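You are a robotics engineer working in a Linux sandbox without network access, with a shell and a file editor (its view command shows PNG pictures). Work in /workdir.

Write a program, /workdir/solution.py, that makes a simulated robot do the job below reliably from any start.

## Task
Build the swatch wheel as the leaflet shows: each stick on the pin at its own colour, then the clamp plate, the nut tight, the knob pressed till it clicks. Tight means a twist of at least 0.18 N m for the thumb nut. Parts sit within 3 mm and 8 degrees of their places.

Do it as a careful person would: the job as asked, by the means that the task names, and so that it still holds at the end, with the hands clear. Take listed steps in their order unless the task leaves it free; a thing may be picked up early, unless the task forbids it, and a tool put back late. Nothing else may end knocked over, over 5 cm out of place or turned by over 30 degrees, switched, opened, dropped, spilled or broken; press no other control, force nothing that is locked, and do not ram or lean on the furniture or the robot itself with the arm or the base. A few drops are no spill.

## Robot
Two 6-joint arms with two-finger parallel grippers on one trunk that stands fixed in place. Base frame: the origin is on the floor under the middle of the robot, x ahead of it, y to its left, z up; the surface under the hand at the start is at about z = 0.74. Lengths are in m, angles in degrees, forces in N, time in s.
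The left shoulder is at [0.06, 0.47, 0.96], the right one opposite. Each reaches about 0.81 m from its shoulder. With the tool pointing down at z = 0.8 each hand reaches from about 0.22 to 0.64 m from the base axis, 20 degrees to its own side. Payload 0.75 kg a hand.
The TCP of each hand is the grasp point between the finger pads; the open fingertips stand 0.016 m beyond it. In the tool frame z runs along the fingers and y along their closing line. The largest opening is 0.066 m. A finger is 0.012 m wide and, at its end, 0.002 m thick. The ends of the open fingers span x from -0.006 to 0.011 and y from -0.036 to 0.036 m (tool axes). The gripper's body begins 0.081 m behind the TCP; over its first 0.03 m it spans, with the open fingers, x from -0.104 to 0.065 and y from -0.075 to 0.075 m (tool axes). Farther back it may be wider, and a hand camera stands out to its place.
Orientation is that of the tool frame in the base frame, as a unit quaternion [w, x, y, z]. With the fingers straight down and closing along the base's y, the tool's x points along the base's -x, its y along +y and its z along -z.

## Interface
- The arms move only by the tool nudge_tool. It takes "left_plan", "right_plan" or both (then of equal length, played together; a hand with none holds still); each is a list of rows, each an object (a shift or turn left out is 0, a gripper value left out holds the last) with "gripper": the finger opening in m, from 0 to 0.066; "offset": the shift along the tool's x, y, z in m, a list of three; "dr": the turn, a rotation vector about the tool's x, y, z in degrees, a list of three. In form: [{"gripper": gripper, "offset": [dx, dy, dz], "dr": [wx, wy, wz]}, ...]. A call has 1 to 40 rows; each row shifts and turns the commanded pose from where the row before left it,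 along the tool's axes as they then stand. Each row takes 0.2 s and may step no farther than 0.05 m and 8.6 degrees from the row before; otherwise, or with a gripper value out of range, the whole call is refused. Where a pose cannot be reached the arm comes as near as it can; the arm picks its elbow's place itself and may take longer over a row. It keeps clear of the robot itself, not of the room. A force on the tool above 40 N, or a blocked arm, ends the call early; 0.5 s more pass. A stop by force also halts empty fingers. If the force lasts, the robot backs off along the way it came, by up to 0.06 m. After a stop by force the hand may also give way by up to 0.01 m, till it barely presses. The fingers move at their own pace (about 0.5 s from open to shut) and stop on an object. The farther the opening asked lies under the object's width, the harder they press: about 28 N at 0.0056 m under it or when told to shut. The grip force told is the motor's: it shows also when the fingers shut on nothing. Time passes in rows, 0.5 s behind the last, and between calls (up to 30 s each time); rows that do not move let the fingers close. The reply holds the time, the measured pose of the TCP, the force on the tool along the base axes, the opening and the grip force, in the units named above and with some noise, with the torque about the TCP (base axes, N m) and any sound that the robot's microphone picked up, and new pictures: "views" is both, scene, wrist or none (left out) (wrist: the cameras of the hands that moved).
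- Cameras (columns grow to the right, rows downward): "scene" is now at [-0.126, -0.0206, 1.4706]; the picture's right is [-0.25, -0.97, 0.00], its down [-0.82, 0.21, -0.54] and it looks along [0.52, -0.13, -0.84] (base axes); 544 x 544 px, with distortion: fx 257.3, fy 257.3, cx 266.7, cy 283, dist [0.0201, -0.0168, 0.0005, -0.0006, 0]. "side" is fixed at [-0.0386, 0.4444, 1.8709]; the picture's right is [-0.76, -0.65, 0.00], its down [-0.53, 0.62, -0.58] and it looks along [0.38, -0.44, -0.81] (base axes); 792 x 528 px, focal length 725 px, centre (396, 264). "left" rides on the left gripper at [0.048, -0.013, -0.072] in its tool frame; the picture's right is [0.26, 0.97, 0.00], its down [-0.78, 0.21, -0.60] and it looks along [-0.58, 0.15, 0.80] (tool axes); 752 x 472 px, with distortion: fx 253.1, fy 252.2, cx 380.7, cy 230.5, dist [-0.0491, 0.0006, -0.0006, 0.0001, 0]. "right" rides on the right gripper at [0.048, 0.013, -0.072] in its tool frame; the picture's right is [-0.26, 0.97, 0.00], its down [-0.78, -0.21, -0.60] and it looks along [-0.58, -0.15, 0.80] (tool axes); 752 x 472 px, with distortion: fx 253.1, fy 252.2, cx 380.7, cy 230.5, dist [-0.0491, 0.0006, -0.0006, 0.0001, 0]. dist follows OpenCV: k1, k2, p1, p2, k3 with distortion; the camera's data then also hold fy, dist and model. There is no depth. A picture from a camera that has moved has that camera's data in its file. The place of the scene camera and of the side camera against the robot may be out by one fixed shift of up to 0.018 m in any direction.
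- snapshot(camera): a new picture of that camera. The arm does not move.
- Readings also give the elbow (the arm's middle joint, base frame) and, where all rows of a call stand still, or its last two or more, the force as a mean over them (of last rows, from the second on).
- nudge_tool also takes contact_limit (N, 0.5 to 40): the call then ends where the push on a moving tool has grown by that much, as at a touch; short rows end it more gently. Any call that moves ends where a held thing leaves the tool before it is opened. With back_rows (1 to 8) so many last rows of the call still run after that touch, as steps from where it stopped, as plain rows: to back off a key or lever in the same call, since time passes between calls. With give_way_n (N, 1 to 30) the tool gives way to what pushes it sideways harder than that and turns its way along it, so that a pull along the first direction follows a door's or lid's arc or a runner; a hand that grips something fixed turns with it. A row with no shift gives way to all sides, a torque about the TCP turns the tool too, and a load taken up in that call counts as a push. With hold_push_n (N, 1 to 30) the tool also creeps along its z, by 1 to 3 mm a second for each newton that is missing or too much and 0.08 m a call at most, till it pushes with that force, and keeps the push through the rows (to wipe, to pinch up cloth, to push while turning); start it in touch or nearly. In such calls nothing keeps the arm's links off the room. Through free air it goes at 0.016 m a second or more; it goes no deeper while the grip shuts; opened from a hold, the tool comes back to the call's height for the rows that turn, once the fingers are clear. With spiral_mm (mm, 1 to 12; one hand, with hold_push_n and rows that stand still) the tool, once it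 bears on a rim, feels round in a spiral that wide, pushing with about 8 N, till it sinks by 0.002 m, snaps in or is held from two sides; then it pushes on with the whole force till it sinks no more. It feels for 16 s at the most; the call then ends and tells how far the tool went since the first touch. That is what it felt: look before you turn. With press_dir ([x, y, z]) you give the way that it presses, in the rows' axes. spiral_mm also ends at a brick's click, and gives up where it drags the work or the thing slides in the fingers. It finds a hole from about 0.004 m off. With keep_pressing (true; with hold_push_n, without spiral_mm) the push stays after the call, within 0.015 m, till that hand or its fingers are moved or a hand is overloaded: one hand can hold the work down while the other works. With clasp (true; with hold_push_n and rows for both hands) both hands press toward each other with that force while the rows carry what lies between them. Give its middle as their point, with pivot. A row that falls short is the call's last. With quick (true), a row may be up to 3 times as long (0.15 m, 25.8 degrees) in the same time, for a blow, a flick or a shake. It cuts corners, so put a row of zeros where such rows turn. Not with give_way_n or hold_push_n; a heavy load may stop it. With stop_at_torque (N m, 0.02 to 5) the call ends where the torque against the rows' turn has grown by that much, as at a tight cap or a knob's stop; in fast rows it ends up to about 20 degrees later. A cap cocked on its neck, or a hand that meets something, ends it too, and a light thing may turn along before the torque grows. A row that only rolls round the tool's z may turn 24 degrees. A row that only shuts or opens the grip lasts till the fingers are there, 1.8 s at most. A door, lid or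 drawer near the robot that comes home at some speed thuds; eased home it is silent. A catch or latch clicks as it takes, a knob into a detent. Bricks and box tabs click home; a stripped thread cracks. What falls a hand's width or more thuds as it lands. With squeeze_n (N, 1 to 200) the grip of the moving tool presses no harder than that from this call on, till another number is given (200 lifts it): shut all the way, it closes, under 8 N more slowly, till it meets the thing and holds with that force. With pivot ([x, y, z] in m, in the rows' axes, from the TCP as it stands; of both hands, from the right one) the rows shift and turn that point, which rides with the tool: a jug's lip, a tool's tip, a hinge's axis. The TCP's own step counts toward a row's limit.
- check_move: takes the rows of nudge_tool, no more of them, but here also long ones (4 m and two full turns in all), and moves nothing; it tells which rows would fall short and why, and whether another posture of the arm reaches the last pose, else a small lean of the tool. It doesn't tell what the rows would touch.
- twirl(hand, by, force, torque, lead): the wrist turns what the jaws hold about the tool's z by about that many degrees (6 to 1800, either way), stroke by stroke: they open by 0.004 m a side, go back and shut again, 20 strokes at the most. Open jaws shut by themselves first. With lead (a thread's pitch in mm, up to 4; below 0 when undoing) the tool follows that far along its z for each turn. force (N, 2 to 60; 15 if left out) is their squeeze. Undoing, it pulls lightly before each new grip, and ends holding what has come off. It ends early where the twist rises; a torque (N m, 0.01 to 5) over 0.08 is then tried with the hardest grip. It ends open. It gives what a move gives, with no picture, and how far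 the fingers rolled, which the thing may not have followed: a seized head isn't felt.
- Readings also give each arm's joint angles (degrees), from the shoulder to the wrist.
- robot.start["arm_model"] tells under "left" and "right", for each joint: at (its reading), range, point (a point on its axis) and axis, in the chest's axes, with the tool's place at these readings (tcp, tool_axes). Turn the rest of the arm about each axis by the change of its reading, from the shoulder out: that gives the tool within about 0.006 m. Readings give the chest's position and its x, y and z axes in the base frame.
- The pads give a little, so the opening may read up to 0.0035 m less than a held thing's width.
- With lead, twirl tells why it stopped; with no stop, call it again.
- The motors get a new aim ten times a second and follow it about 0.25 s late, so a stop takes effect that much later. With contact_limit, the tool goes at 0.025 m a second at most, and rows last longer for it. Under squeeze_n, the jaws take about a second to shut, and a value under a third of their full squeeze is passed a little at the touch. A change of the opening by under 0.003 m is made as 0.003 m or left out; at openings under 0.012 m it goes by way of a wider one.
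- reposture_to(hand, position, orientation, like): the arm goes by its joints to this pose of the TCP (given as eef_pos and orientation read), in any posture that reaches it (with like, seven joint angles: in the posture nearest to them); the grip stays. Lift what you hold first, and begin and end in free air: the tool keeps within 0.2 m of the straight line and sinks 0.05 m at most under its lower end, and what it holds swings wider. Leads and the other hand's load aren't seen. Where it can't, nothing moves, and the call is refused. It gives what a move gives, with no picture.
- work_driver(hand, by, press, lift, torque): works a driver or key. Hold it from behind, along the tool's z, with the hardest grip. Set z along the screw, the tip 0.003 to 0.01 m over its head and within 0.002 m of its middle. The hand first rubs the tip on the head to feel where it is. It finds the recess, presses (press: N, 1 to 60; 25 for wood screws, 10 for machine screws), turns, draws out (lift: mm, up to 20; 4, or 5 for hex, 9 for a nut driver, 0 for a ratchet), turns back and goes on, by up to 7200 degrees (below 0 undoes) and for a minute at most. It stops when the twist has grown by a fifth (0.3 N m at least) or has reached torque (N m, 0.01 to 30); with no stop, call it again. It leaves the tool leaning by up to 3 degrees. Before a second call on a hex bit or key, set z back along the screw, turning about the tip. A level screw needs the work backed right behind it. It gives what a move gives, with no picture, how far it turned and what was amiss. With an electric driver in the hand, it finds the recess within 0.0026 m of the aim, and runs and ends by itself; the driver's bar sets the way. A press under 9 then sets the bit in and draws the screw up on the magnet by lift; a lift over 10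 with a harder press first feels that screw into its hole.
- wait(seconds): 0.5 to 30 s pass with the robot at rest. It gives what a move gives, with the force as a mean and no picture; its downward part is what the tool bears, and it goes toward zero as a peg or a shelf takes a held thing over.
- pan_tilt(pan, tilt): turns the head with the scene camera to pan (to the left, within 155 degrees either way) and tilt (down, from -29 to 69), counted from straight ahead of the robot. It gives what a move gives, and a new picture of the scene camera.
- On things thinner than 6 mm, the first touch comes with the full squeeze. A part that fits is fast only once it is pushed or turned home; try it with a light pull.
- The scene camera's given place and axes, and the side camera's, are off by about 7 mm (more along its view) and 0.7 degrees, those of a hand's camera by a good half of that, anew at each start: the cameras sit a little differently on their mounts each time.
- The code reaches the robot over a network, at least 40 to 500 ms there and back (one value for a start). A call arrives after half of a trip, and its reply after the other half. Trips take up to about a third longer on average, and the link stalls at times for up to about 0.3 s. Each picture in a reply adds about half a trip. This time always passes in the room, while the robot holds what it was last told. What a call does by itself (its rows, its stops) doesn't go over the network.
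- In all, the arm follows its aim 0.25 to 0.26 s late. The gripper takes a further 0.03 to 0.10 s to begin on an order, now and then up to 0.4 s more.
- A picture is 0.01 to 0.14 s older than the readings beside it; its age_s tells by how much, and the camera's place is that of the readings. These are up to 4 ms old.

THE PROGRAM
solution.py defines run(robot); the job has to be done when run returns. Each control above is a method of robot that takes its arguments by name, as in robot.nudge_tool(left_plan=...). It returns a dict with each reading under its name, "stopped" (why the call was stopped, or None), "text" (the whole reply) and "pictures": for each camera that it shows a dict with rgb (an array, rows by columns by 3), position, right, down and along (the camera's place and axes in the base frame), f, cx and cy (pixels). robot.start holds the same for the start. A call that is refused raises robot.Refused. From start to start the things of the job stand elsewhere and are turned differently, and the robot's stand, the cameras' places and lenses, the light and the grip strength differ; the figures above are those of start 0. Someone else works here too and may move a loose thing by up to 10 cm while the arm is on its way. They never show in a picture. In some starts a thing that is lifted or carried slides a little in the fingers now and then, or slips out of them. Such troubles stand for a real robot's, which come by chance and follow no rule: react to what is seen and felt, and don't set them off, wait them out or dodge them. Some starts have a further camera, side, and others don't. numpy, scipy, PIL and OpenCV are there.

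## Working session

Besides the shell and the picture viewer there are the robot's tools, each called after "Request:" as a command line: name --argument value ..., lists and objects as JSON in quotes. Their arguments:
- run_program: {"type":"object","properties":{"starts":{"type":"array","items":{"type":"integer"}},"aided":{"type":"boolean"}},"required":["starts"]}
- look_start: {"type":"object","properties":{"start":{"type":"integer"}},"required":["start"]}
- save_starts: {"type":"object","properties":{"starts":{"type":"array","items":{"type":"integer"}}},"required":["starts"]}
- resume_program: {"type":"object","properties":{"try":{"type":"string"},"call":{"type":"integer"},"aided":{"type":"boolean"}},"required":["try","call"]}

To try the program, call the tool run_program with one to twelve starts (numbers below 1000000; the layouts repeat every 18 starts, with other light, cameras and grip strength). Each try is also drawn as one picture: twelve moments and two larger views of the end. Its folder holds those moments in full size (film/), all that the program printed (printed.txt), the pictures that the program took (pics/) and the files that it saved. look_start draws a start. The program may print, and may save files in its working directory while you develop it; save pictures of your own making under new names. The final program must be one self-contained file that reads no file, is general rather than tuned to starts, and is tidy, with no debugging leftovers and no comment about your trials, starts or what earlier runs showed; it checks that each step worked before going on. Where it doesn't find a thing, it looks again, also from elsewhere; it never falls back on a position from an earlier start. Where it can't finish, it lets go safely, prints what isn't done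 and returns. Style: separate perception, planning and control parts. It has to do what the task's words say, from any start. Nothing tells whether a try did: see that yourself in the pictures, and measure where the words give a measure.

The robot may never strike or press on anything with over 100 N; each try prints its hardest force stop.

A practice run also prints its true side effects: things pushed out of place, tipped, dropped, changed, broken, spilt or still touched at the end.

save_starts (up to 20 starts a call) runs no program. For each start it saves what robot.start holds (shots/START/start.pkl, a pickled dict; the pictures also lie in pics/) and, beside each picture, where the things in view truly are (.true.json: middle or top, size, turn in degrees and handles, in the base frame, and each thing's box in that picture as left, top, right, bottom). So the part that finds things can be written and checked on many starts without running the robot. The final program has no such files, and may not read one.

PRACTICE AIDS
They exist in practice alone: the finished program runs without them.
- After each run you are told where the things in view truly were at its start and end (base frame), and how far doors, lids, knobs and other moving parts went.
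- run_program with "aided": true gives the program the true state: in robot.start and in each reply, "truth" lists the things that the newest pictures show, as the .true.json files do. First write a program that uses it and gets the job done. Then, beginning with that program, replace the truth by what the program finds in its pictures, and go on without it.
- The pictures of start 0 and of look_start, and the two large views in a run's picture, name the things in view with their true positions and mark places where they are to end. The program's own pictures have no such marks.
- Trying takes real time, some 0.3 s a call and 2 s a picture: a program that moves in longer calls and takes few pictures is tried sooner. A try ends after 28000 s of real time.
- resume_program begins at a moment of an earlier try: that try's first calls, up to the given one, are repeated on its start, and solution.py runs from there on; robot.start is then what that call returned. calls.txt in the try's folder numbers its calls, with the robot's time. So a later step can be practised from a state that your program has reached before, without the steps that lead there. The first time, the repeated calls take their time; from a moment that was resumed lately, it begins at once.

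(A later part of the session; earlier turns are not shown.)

View /workdir/v/a.png

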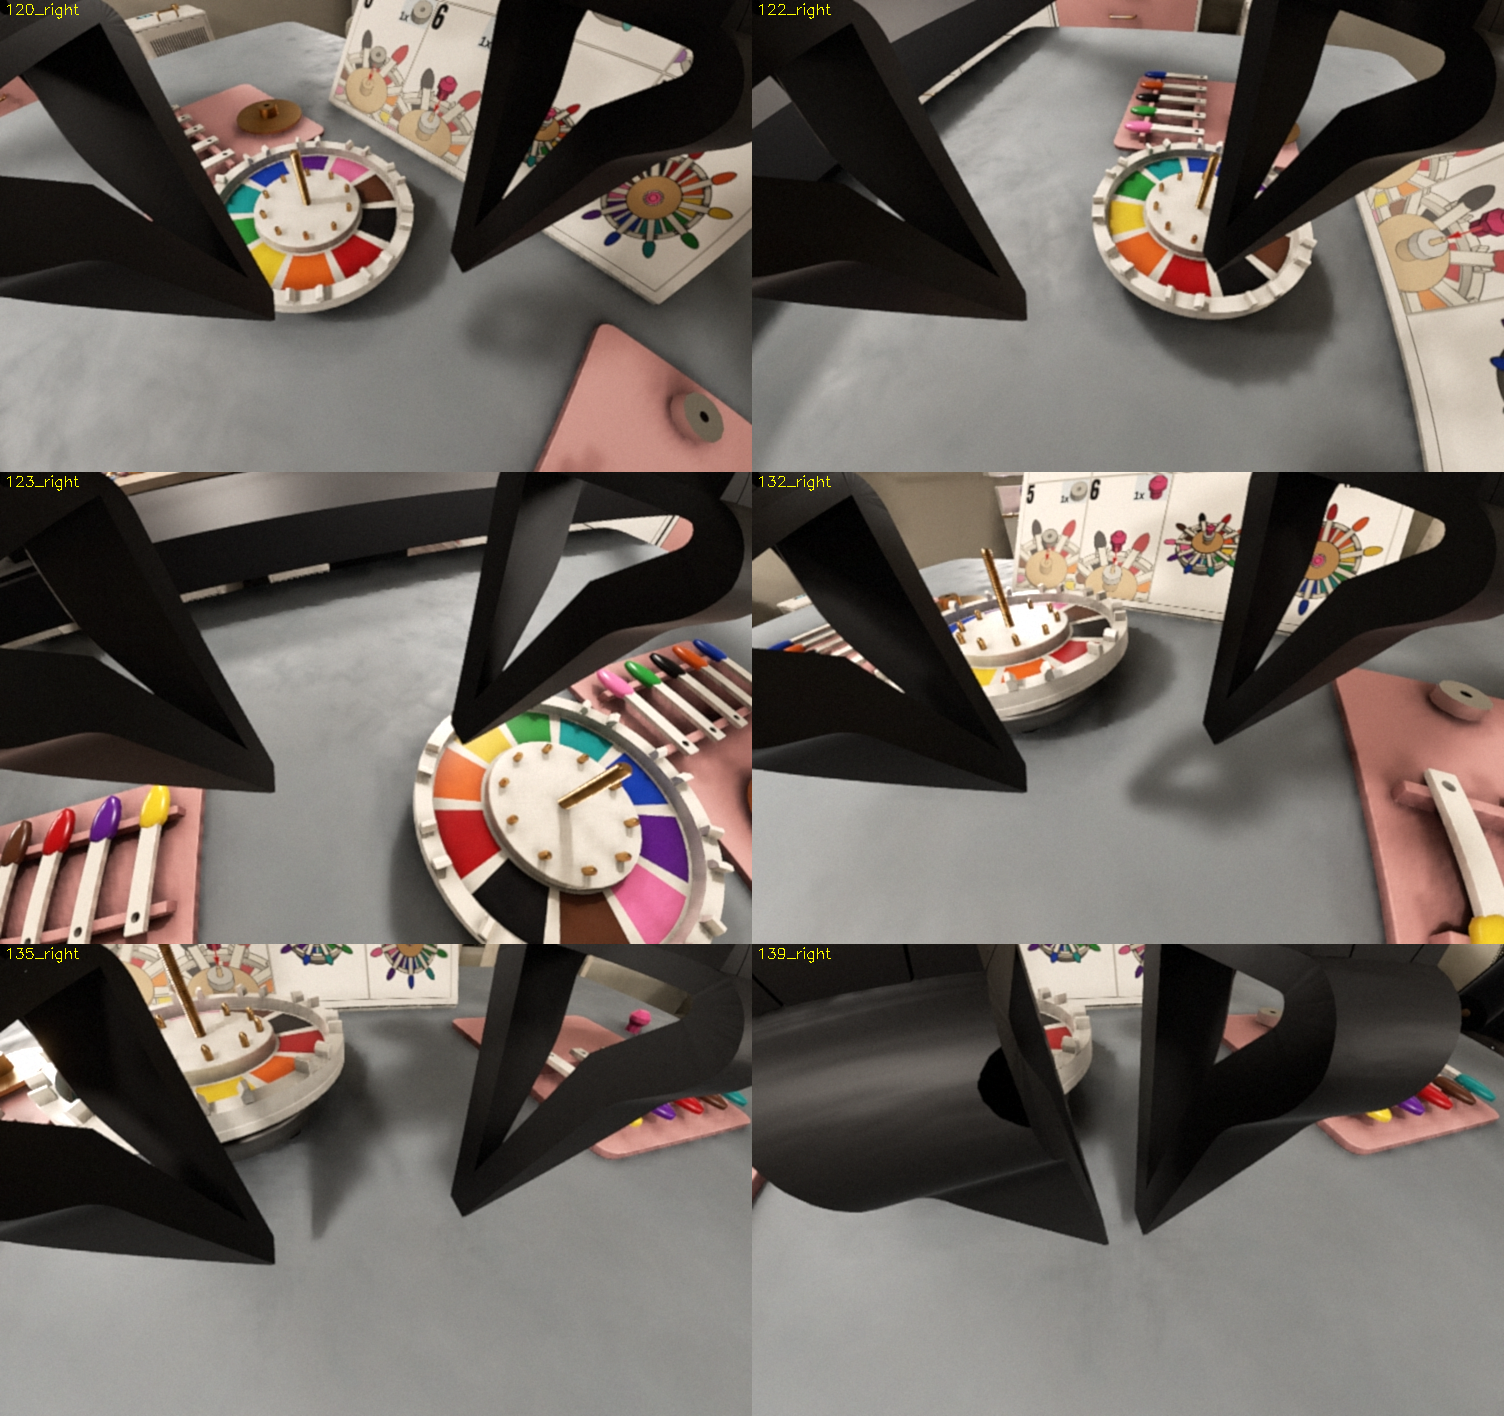

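```bash
cd /workdir; python3 - <<'EOF'
import cv2,numpy as np
a=cv2.imread('runs/003_start0/pics/135_right.png')[::-1,::-1][0:230,130:360]
b=cv2.imread('runs/003_start0/pics/123_right.png')[::-1,::-1][210:472,400:740]
c=cv2.imread('runs/002_start0/pics/015_right.png')[::-1,::-1][75:245,235:465]
d=cv2.imread('runs/002_start0/pics/019_right.png')[::-1,::-1][280:472,250:590]
def z(i,w): return cv2.resize(i,None,fx=w/i.shape[1],fy=w/i.shape[1],interpolation=cv2.INTER_LANCZOS4)
L=np.vstack([z(a,750),z(c,750)]);R=np.vstack([z(b,950),z(d,950)])
H=max(len(L),len(R)); f=lambda i:cv2.copyMakeBorder(i,0,H-len(i),0,0,0)
cv2.imwrite('v/a.png',np.hstack([f(L),f(R)]))
EOF
```

```text
(no output)
```

View /workdir/v/a.png

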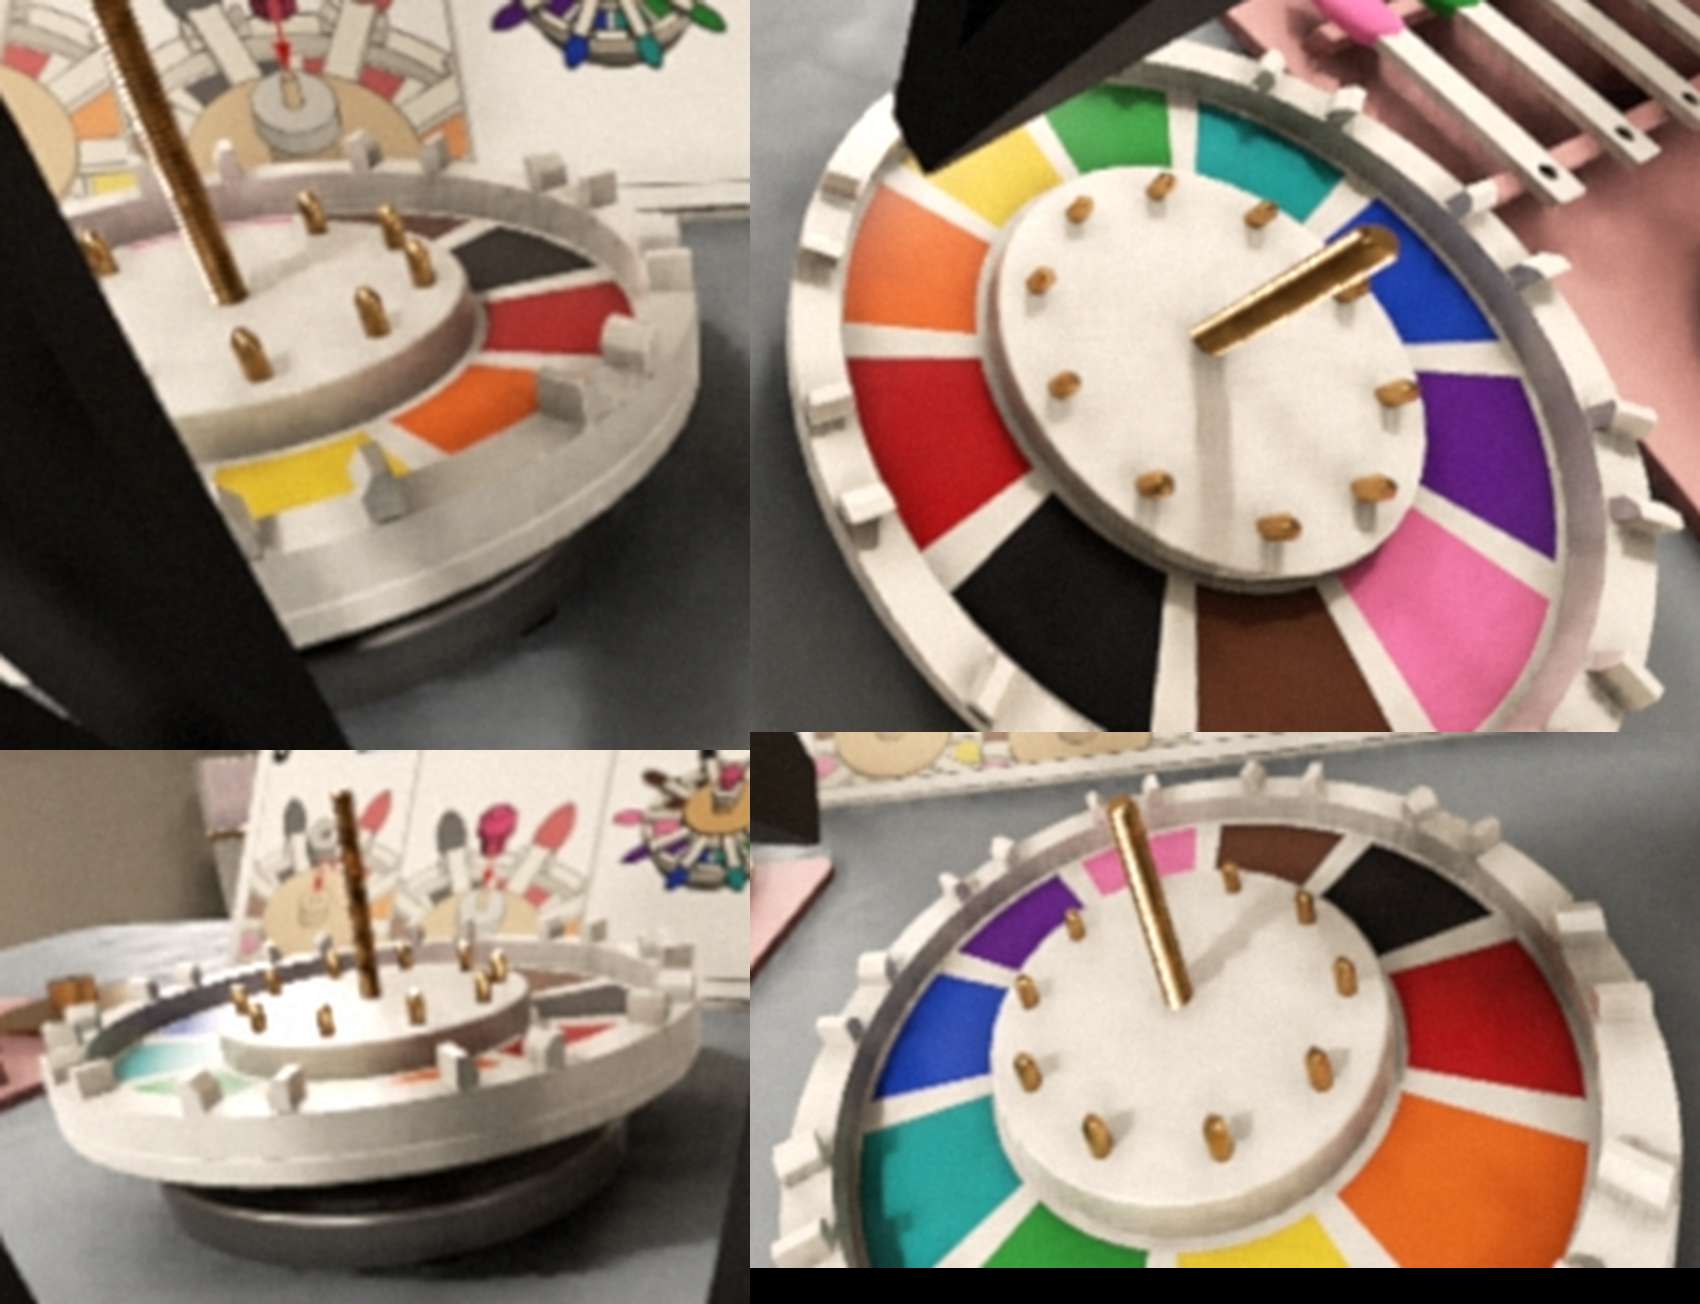

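```bash
cd /workdir; cat > dev/vis.py <<'EOF'
import json, numpy as np, cv2
from scipy.spatial.transform import Rotation as Rot
from scipy.optimize import least_squares
np.set_printoptions(precision=4, suppress=True, linewidth=160)
def rv(v): return Rot.from_rotvec(v).as_matrix()
def logR(R): return Rot.from_matrix(R).as_rotvec()
def load(path):
    d=json.load(open(path[:-4]+'.json')); d['rgb']=cv2.imread(path)[:,:,::-1].copy(); return d
class Cam:
    def __init__(s,d):
        s.rgb=d['rgb']; s.p=np.array(d['position'],float); s.R=Rot.from_matrix(np.array([d['right'],d['down'],d['along']]).T).as_matrix()
        s.f=np.array([d['f'],d.get('fy',d['f'])]); s.c=np.array([d['cx'],d['cy']]); s.k=np.array(d.get('dist',[0]*5),float)
    def pc(s,X):
        x=X[...,0]/X[...,2];y=X[...,1]/X[...,2];r=x*x+y*y;k1,k2,p1,p2,k3=s.k
        g=1+r*(k1+r*(k2+r*k3))
        return np.stack([x*g+2*p1*x*y+p2*(r+2*x*x),y*g+p1*(r+2*y*y)+2*p2*x*y],-1)*s.f+s.c
    def proj(s,X): return s.pc((np.asarray(X,float)-s.p)@s.R)
    def rayc(s,uv):
        uv=np.asarray(uv,float); X=np.concatenate([(uv-s.c)/s.f,np.ones(uv.shape[:-1]+(1,))],-1)
        for _ in range(30): X[...,:2]+=(uv-s.pc(X))/s.f
        return X
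    def ray(s,uv): return s.rayc(uv)@s.R.T
    def hit(s,uv,z):
        d=s.ray(uv); return s.p+d*((z-s.p[2])/d[...,2])[...,None]
def samp(im,uv):
    sh=uv.shape[:-1]; u=uv.reshape(-1,uv.shape[-2] if uv.ndim>2 else 1,2).astype(np.float32)
    o=cv2.remap(im,u[...,0],u[...,1],cv2.INTER_CUBIC,borderMode=cv2.BORDER_REPLICATE)
    return o.reshape(sh+im.shape[2:])
def ortho(cam,x0,x1,y0,y1,z,res):
    xs=np.arange(x1,x0,-res);ys=np.arange(y1,y0,-res)
    X=np.stack(np.broadcast_arrays(xs[:,None],ys[None],z),-1)
    return samp(cam.rgb,cam.proj(X))
EOF
cat > dev/t1.py <<'EOF'
from vis import *
ims=[]
for s in (0,1,2,5,9,14):
    row=[]
    for c in ('scene','side'):
        cam=Cam(load(f'shots/{s}/pics/000_{c}.png'))
        o=ortho(cam,0.1,0.9,-0.6,0.6,0.74,0.003).copy()
        for x in np.arange(0.2,0.9,0.1): cv2.line(o,(0,int((0.9-x)/0.003)),(30,int((0.9-x)/0.003)),(255,255,0)); cv2.line(o,(190,int((0.9-x)/0.003)),(210,int((0.9-x)/0.003)),(255,255,0))
        row.append(cv2.resize(o,(400,267)))
    ims.append(np.hstack(row))
cv2.imwrite('v/a.png',np.vstack([np.hstack(ims[i:i+2]) for i in (0,2,4)])[:,:,::-1])
EOF
PYTHONPATH=dev python3 dev/t1.py
```

```text
Traceback (most recent call last):
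  File "/workdir/dev/t1.py", line 1, in <module>
    from vis import *
  File "/workdir/dev/vis.py", line 1, in <module>
    import json, numpy as np, cv2
ModuleNotFoundError: No module named 'cv2'
```

View /workdir/v/a.png

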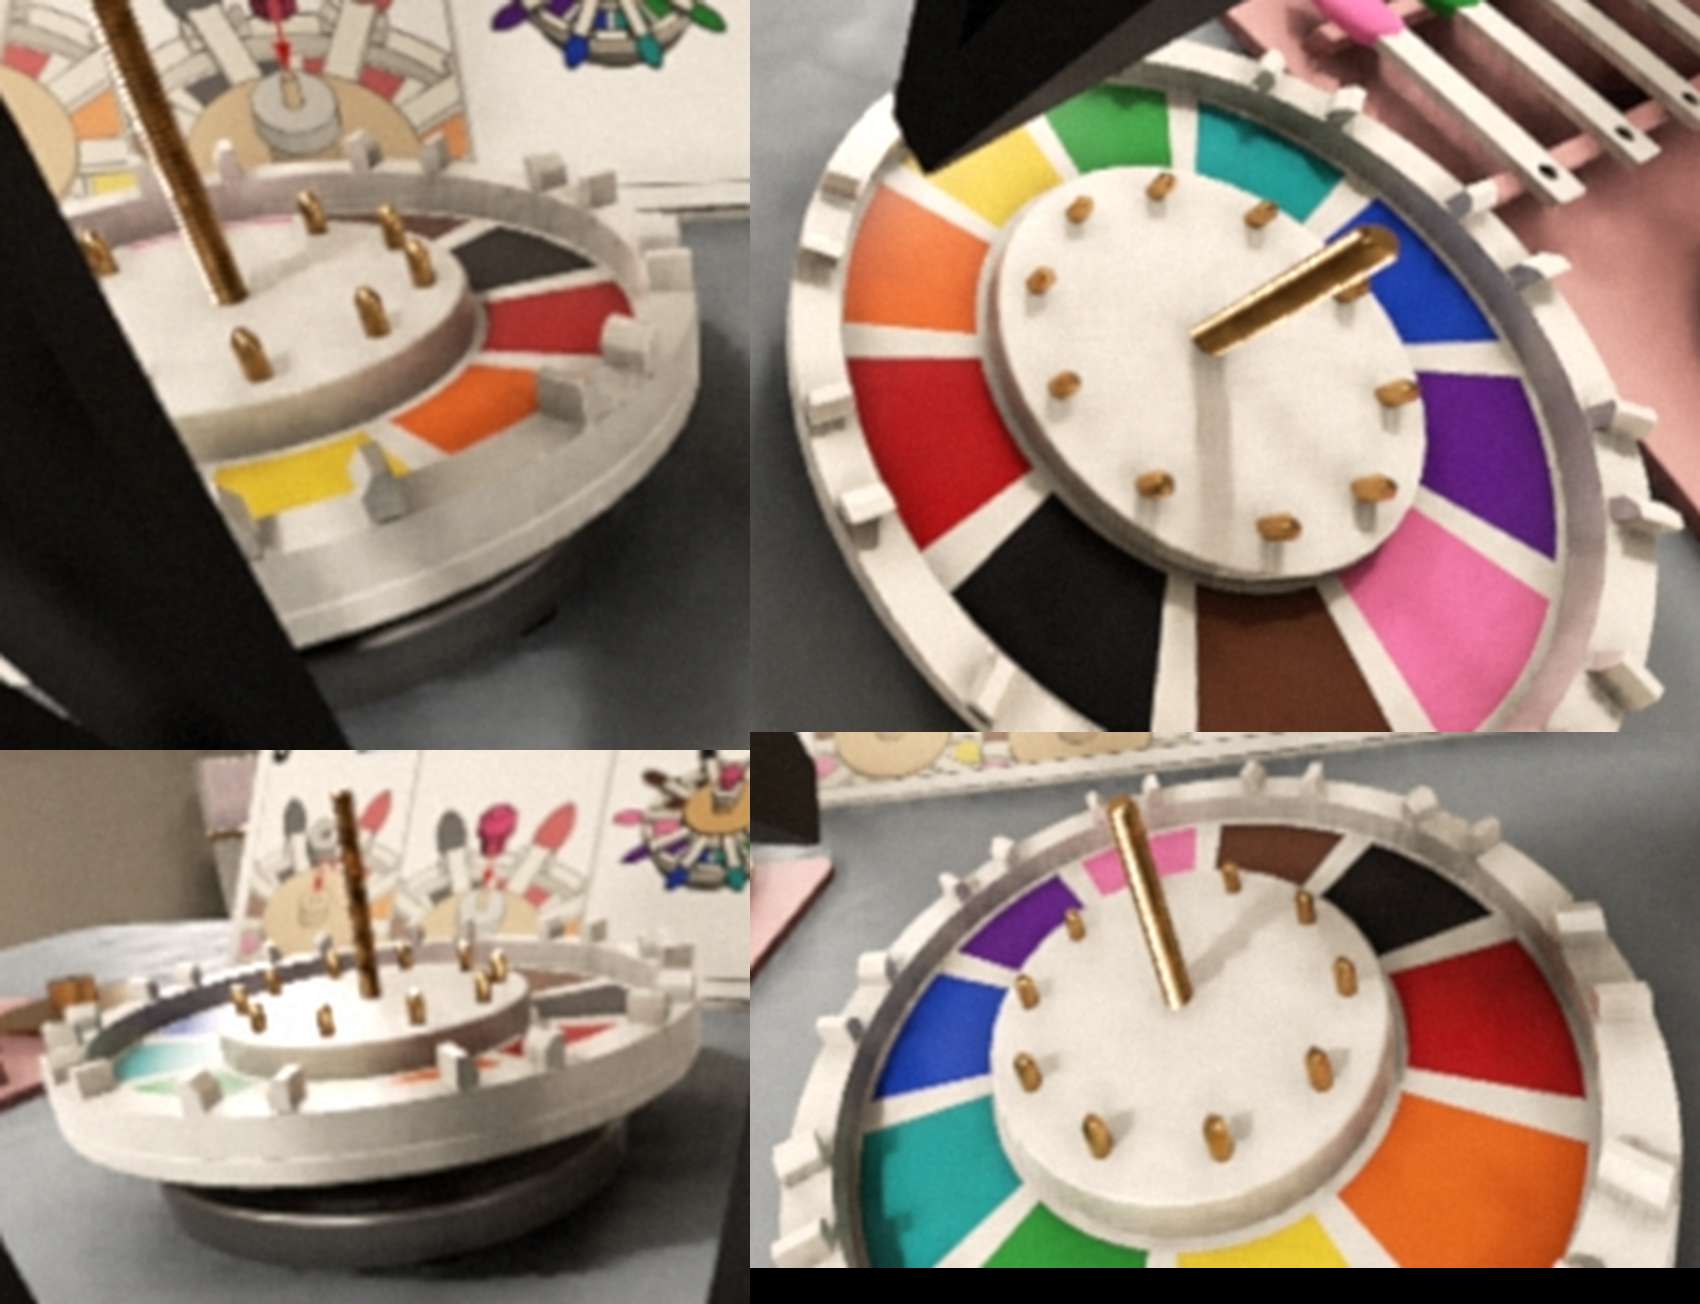

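```bash
cd /workdir; python3 dev/t1.py
```

```text
(no output)
```

View /workdir/v/a.png

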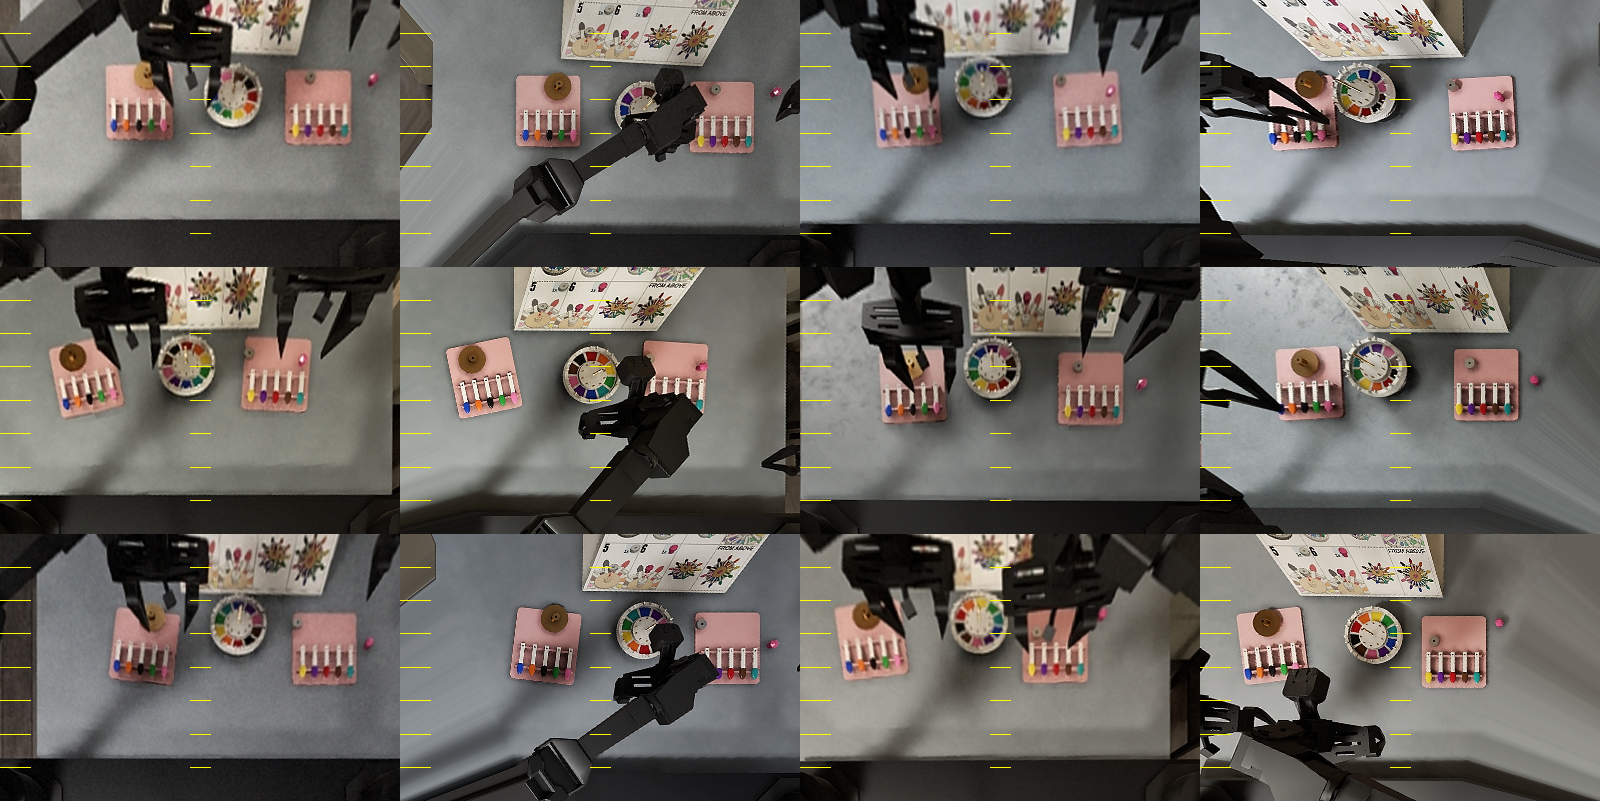

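```bash
cd /workdir; cat > dev/t2.py <<'EOF'
from vis import *
import glob,pickle
COL=np.array([[190,20,30],[235,110,25],[235,205,40],[40,150,60],[20,150,145],[25,65,185],[95,30,135],[235,105,165],[95,50,35],[30,30,30]],float)
def feat(rgb):
    x=np.sqrt(rgb.astype(np.float32)/255+0.02); m=x.mean(-1,keepdims=True)
    return np.concatenate([(x-m)*2,m*0.5],-1)
def coarse(cam,c,span,z=0.775,res=0.003):
    o=ortho(cam,c[0]-span,c[0]+span,c[1]-span,c[1]+span,z,res); F=feat(o)
    n=int(0.066/res); g=-np.arange(-n,n+1)*res; X,Y=np.meshgrid(g,g,indexing='ij'); r=np.hypot(X,Y); a=np.degrees(np.arctan2(Y,X))
    best=(-9,)
    fc=feat(COL); fc-=fc.mean(0)
    for yaw in range(0,360,6):
        k=np.round((yaw-a)/36).astype(int)%10
        T=(fc[k]*((r>0.042)&(r<0.066))[...,None]).astype(np.float32)
        S=cv2.matchTemplate(F,T,cv2.TM_CCORR)/(T*T).sum()
        i,j=np.unravel_index(S.argmax(),S.shape)
        if S[i,j]>best[0]: best=(S[i,j],c[0]+span-(i+n)*res,c[1]+span-(j+n)*res,yaw)
    return best
def pol(r,a,z): 
    r,a,z=np.broadcast_arrays(r,a,z); return np.stack([r*np.cos(a),r*np.sin(a),z],-1)
# wheel frame: origin on the sector floor
G=dict(r1=0.040,r2=0.068,half=np.radians(15.),rh=0.037,hh=0.007,ri=0.070,hr=0.007,off=0.0)
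def model(G):
    P=[];N=[];K=[]
    for k in range(10):
        a0=-k*np.pi/5
        r=np.linspace(0.044,0.064,9)
        for s in(-1,1):
            a=a0+s*G['half']; n=pol(1,a+s*np.pi/2+0*r,0); P.append(pol(r,a,0)+n*G['off']); N.append(n); K.append(0*r)
        a=a0+np.radians(np.linspace(-11,11,7))
        for kind,(rr,zz,sg) in enumerate(((G['r1'],0,-1),(G['r2'],0,1),(G['rh'],G['hh'],-1),(G['ri'],G['hr'],1))):
            P.append(pol(rr,a,zz));N.append(pol(sg,a,0));K.append(0*a+kind+1)
    return np.vstack(P),np.vstack(N),np.concatenate(K).astype(int)
def visible(G,P,K,C):
    def rad(z): 
        t=(z-P[:,2])/(C[2]-P[:,2]); return np.linalg.norm((P+(C-P)*t[:,None])[:,:2],axis=1)
    fl=(rad(G['hh'])>G['rh']+0.001)&(rad(G['hr'])<G['ri']-0.001)
    r0=rad(0); top=(r0>G['r1']+0.001)&(r0<G['r2']-0.001)
    return np.where(K<3,fl,top)
def measure(cam,W,R,t,G,L):
    P,N,K=model(G); C=-R.T@t; ok=visible(G,P,K,C)
    X=P@R.T+t; uv=cam.pc(X); T=np.cross(N,[0,0,1]); tg=cam.pc(X+1e-4*T@R.T)-uv; nn=cam.pc(X+1e-4*N@R.T)-uv
    tg/=np.linalg.norm(tg,axis=1)[:,None]; n=np.stack([-tg[:,1],tg[:,0]],1); n*=np.sign((n*nn).sum(1))[:,None]
    s=np.arange(-L-1,L+1.01,0.25)
    prof=np.mean([samp(W,uv[:,None]+s[None,:,None]*n[:,None]+k*tg[:,None]) for k in(-1,0,1)],0)
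    g=prof[:,8:]-prof[:,:-8]; s=s[4:-4]; i=(g*np.exp(-0.5*(s/L)**2)).argmax(1).clip(1,len(s)-2); j=np.arange(len(i))
    a,b,c=g[j,i-1],g[j,i],g[j,i+1]; d=s[i]+0.25*np.clip(0.5*(a-c)/(a-2*b+c-1e-9),-2,2)
    ok&=(b>25)&(X[:,2]>0.02)&(uv[:,0]>3)&(uv[:,0]<748)&(uv[:,1]>3)&(uv[:,1]<468)&(abs(d)<L-0.3)
    return ok,uv+d[:,None]*n,n
def fit(cam,R,t,G):
    W=cam.rgb.min(2).astype(np.float32)
    for L in(8,6,4,3,2,2):
        ok,e,n=measure(cam,W,R,t,G,L); P=model(G)[0][ok]; e=e[ok];n=n[ok]
        f=lambda x:((cam.pc(P@(rv(x[:3])@R).T+t+x[3:])-e)*n).sum(1)
        r=least_squares(f,np.zeros(6),loss='cauchy',f_scale=L/5,x_scale=[1,1,1,.1,.1,.1]); R=rv(r.x[:3])@R;t=t+r.x[3:]
    return R,t,r.fun
if __name__=='__main__':
    files=['runs/002_start0/pics/%03d_right.png'%i for i in(14,19)]+['runs/003_start0/pics/%03d_right.png'%i for i in(119,120,122,123,124,126,127,130)]
    V=[]
    for f in files:
        cam=Cam(load(f)); b=coarse(cam,(0.55,-0.08),0.18)
        R=cam.R.T@rv([0,0,np.radians(b[3])]); t=cam.R.T@(np.array([b[1],b[2],0.775])-cam.p)
        R,t,res=fit(cam,R,t,G); V.append([cam,R,t])
    keys=list(G); keys.remove('r2')
    for it in range(4):
        M=[measure(c,c.rgb.min(2).astype(np.float32),R,t,G,3 if it<2 else 2) for c,R,t in V]
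        def f(x):
            g=dict(G); g.update(zip(keys,x)); P=model(g)[0]; out=[]
            for i,((c,R,t),(ok,e,n)) in enumerate(zip(V,M)):
                y=x[len(keys)+6*i:][:6]; out.append(((c.pc(P[ok]@(rv(y[:3])@R).T+t+y[3:])-e[ok])*n[ok]).sum(1))
            return np.concatenate(out)
        r=least_squares(f,np.r_[[G[k] for k in keys],np.zeros(6*len(V))],loss='cauchy',f_scale=0.3,x_scale='jac')
        G.update(zip(keys,r.x))
        for i,v in enumerate(V): y=r.x[len(keys)+6*i:][:6]; v[1]=rv(y[:3])@v[1]; v[2]=v[2]+y[3:]
        print({k:round(float(v*(1e3 if k!='half' else 57.3)),2) for k,v in G.items()},np.median(abs(r.fun)),len(r.fun))
    for f,(c,R,t) in zip(files,V):
        Rw=c.R@R; print(f[-22:],(c.R@t+c.p),'tilt',np.degrees(Rw[:2,2]),'yaw %.1f'%np.degrees(np.arctan2(Rw[1,0],Rw[0,0])))
    pickle.dump((files,[(R,t) for c,R,t in V],G),open('v/wheelfit.pkl','wb'))
EOF
python3 dev/t2.py
```

```text
{'r1': 41.41, 'r2': 68.0, 'half': 14.99, 'rh': 38.97, 'hh': 8.03, 'ri': 70.04, 'hr': 8.01, 'off': -0.25} 0.12686156902528872 2022
{'r1': 41.38, 'r2': 68.0, 'half': 14.94, 'rh': 38.81, 'hh': 8.16, 'ri': 70.14, 'hr': 8.21, 'off': -0.2} 0.12229921611262806 2092
{'r1': 41.38, 'r2': 68.0, 'half': 14.95, 'rh': 38.81, 'hh': 8.16, 'ri': 70.1, 'hr': 8.16, 'off': -0.21} 0.12077083113823932 2071
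{'r1': 41.37, 'r2': 68.0, 'half': 14.95, 'rh': 38.8, 'hh': 8.18, 'ri': 70.09, 'hr': 8.15, 'off': -0.21} 0.12161054831736909 2071
rt0/pics/014_right.png [ 0.5398 -0.1013  0.7859] tilt [-0.4426 -2.4517] yaw -88.4
rt0/pics/019_right.png [ 0.5386 -0.108   0.7851] tilt [-1.2812 -1.0238] yaw -89.3
rt0/pics/119_right.png [ 0.5436 -0.0396  0.7881] tilt [-0.3981 -2.7097] yaw -91.5
rt0/pics/120_right.png [ 0.5442 -0.0442  0.7882] tilt [-0.4682 -2.5043] yaw -91.4
rt0/pics/122_right.png [ 0.5436 -0.0377  0.782 ] tilt [ 4.9919 -6.1975] yaw -84.6
rt0/pics/123_right.png [ 0.5521 -0.043   0.7879] tilt [-0.7932 -2.7924] yaw -91.5
rt0/pics/124_right.png [ 0.5489 -0.0444  0.7883] tilt [-0.6603 -2.518 ] yaw -91.4
rt0/pics/126_right.png [ 0.5433 -0.0416  0.7887] tilt [-0.2995 -2.5296] yaw -91.3
rt0/pics/127_right.png [ 0.5462 -0.0355  0.7885] tilt [-0.5937 -2.8564] yaw -91.3
rt0/pics/130_right.png [ 0.5431 -0.0425  0.7903] tilt [-0.5608 -2.5735] yaw -91.8
```

```bash
cd /workdir; cat > dev/t3.py <<'EOF'
from t2 import *
files,V,G=pickle.load(open('v/wheelfit.pkl','rb'))
for f,c0,y0 in(('runs/003_start0/pics/135_right.png',None,None),('runs/002_start0/pics/015_right.png',None,None)):
    pass
def draw(cam,R,t,box,Z,curves):
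    x0,y0,x1,y1=box; im=cv2.resize(cam.rgb[y0:y1,x0:x1],None,fx=Z,fy=Z,interpolation=cv2.INTER_CUBIC)
    for P,col in curves:
        uv=(cam.pc(P@R.T+t)-[x0,y0]+0.5)*Z-0.5
        cv2.polylines(im,[np.round(uv*16).astype(np.int32)],False,col,1,cv2.LINE_AA,4)
    return im[::-1,::-1]
a=np.linspace(0,2*np.pi,200); H=0.00816
cur=[(pol(0.079,a,H),(255,0,0)),(pol(0.079,a,0),(255,0,0)),(pol(0.079,a,-0.005),(255,128,0)),(pol(0.0388,a,H),(0,255,0)),(pol(0.003,a,H),(0,0,255)),(pol(0.003,a,H+0.045),(0,0,255))]
for k in range(10):
    c=pol(0.032,k*np.pi/5,0)
    cur+=[(c+pol(0.00175,a,H),(0,0,255)),(c+pol(0.00175,a,H+0.005),(0,0,255)),(c+pol(0.0002,a,H+0.0075),(0,255,0))]
    u=pol(1,k*np.pi/5,0);v=np.cross([0,0,1],u)
    for s in(-1,1): cur.append((np.array([u*0.079+v*s*w+[0,0,H+z] for w,z in((.0068,0),(.0068,.004),(.009,.0065),(.0112,.004),(.0112,0))]),(255,0,255)))
o=[]
cam=Cam(load(files[1])); o.append(draw(cam,*V[1],(150,0,500,200),4.6,cur))
cam=Cam(load(files[5])); o.append(draw(cam,*V[5],(0,0,350,250),4.6,cur))
cv2.imwrite('v/a.png',np.vstack(o)[:,:,::-1])
EOF
python3 dev/t3.py
```

```text
(no output)
```

View /workdir/v/a.png

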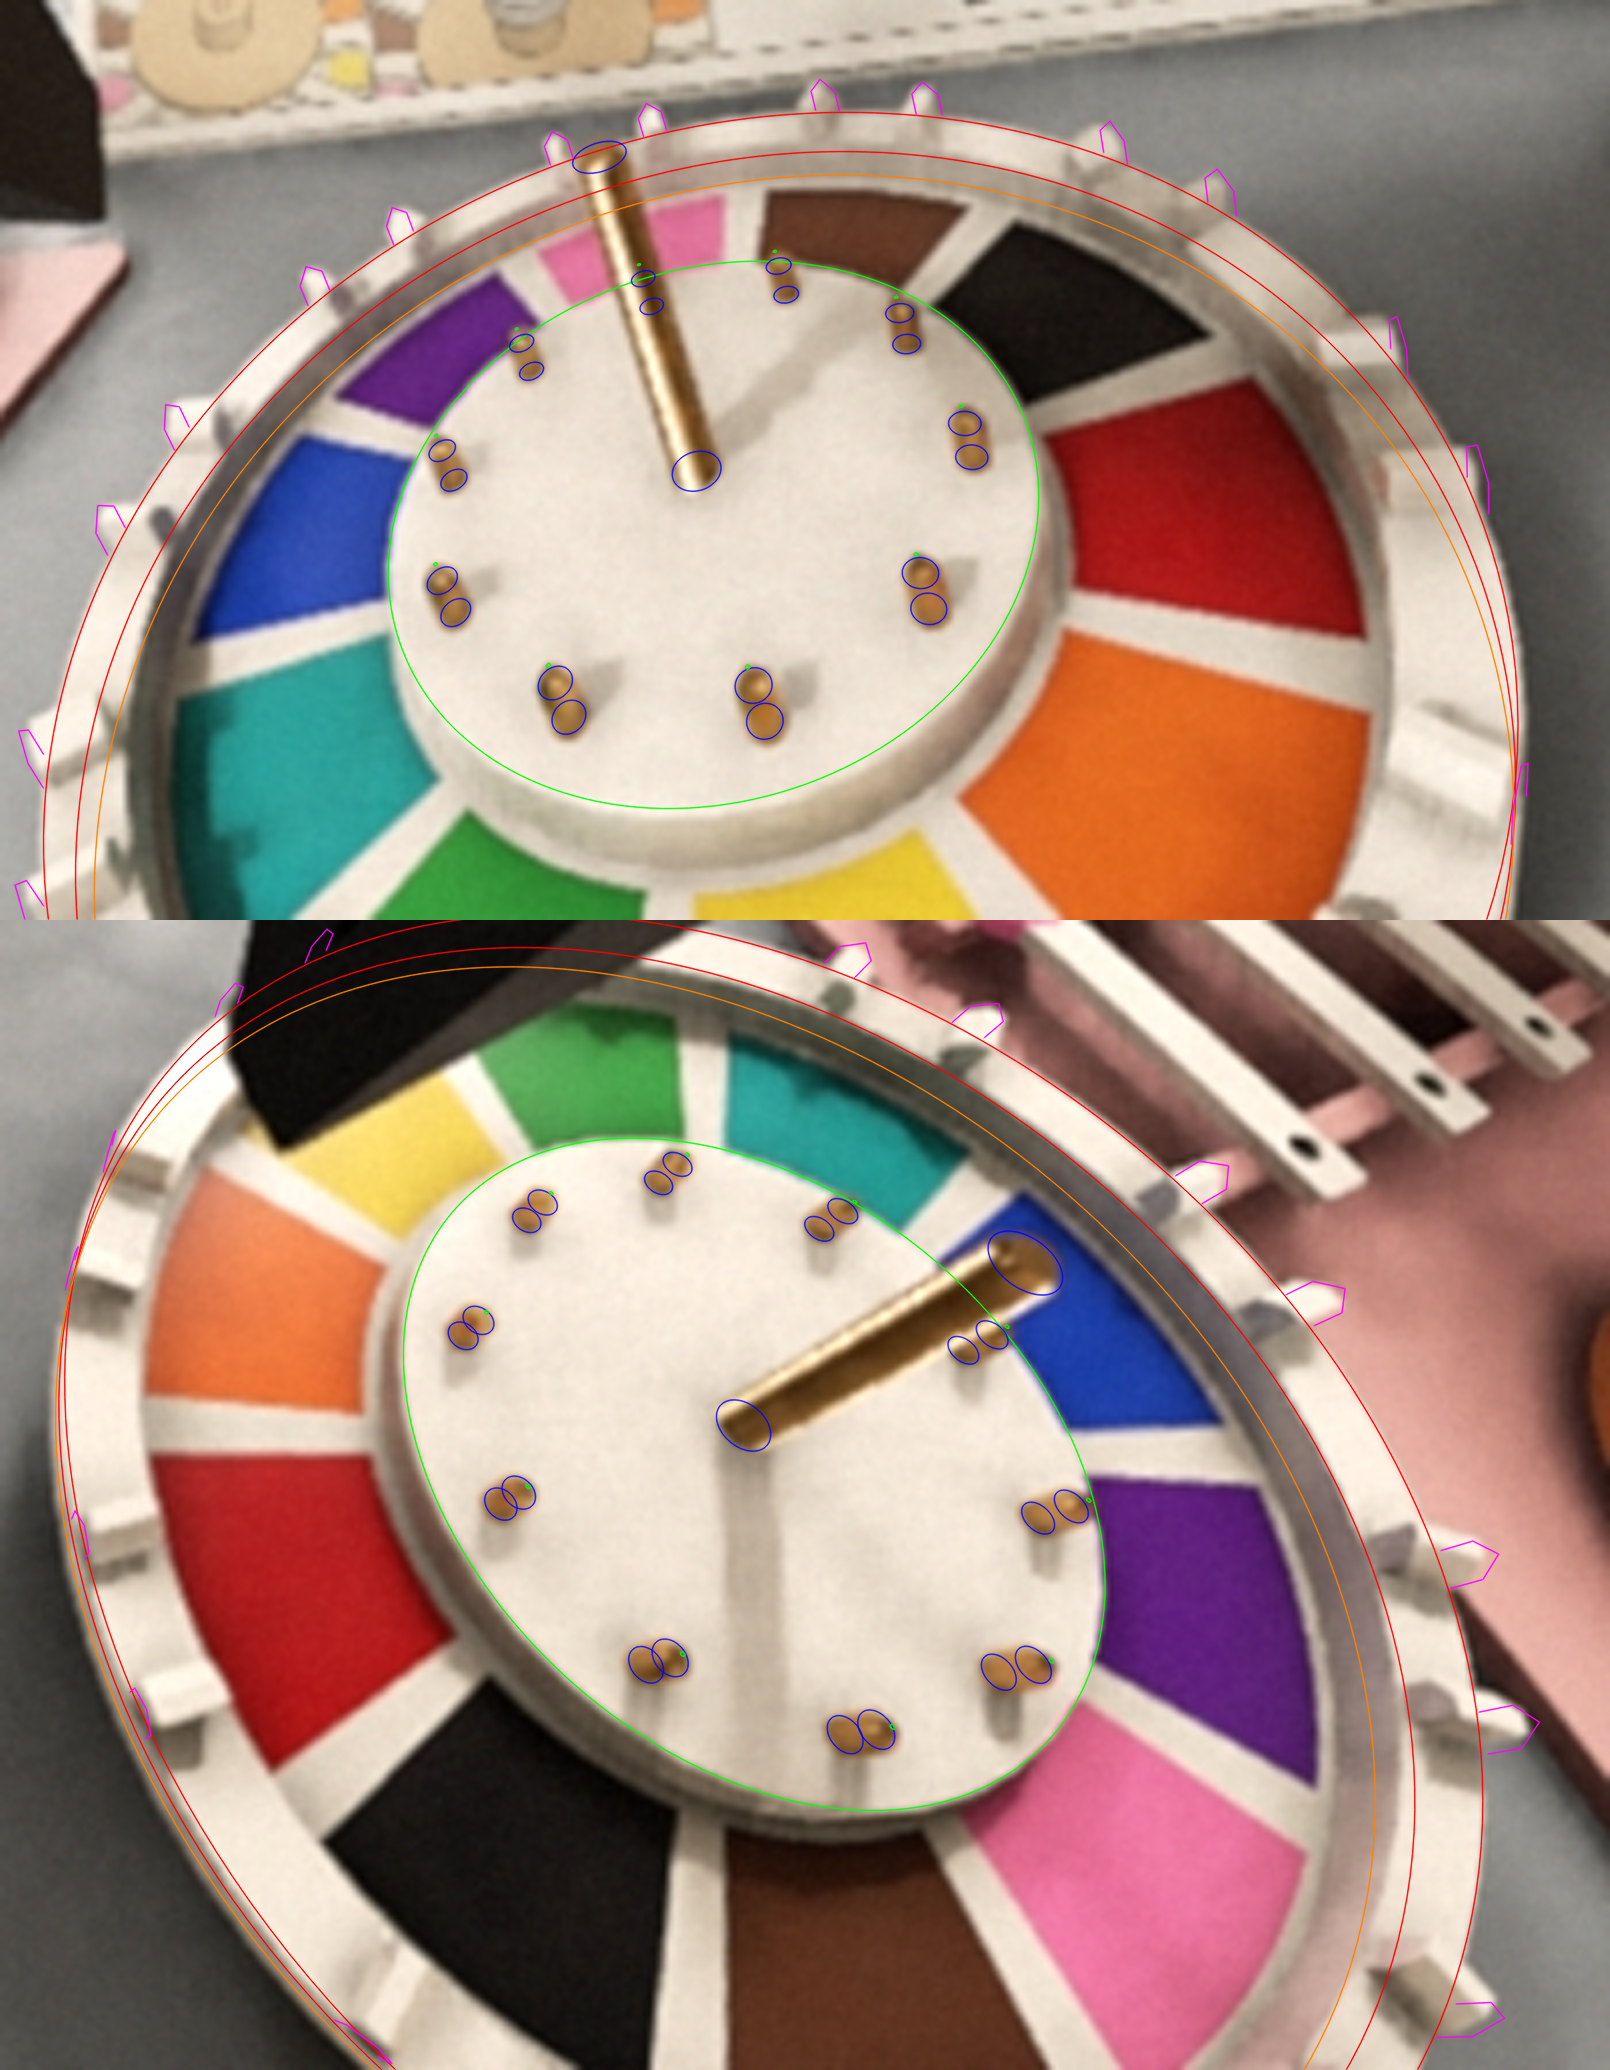

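```bash
cd /workdir; python3 - <<'EOF'
import cv2,numpy as np
o=[]
for n in (135,136,139,140):
    a=cv2.imread(f'runs/003_start0/pics/{n}_right.png')[::-1,::-1][180:335,215:520]
    a=(255*(a/255.)**0.5).astype(np.uint8)
    o.append(cv2.resize(a,None,fx=2.7,fy=2.7,interpolation=cv2.INTER_CUBIC))
cv2.imwrite('v/a.png',np.vstack([np.hstack(o[:2]),np.hstack(o[2:])]))
EOF
```

```text
(no output)
```

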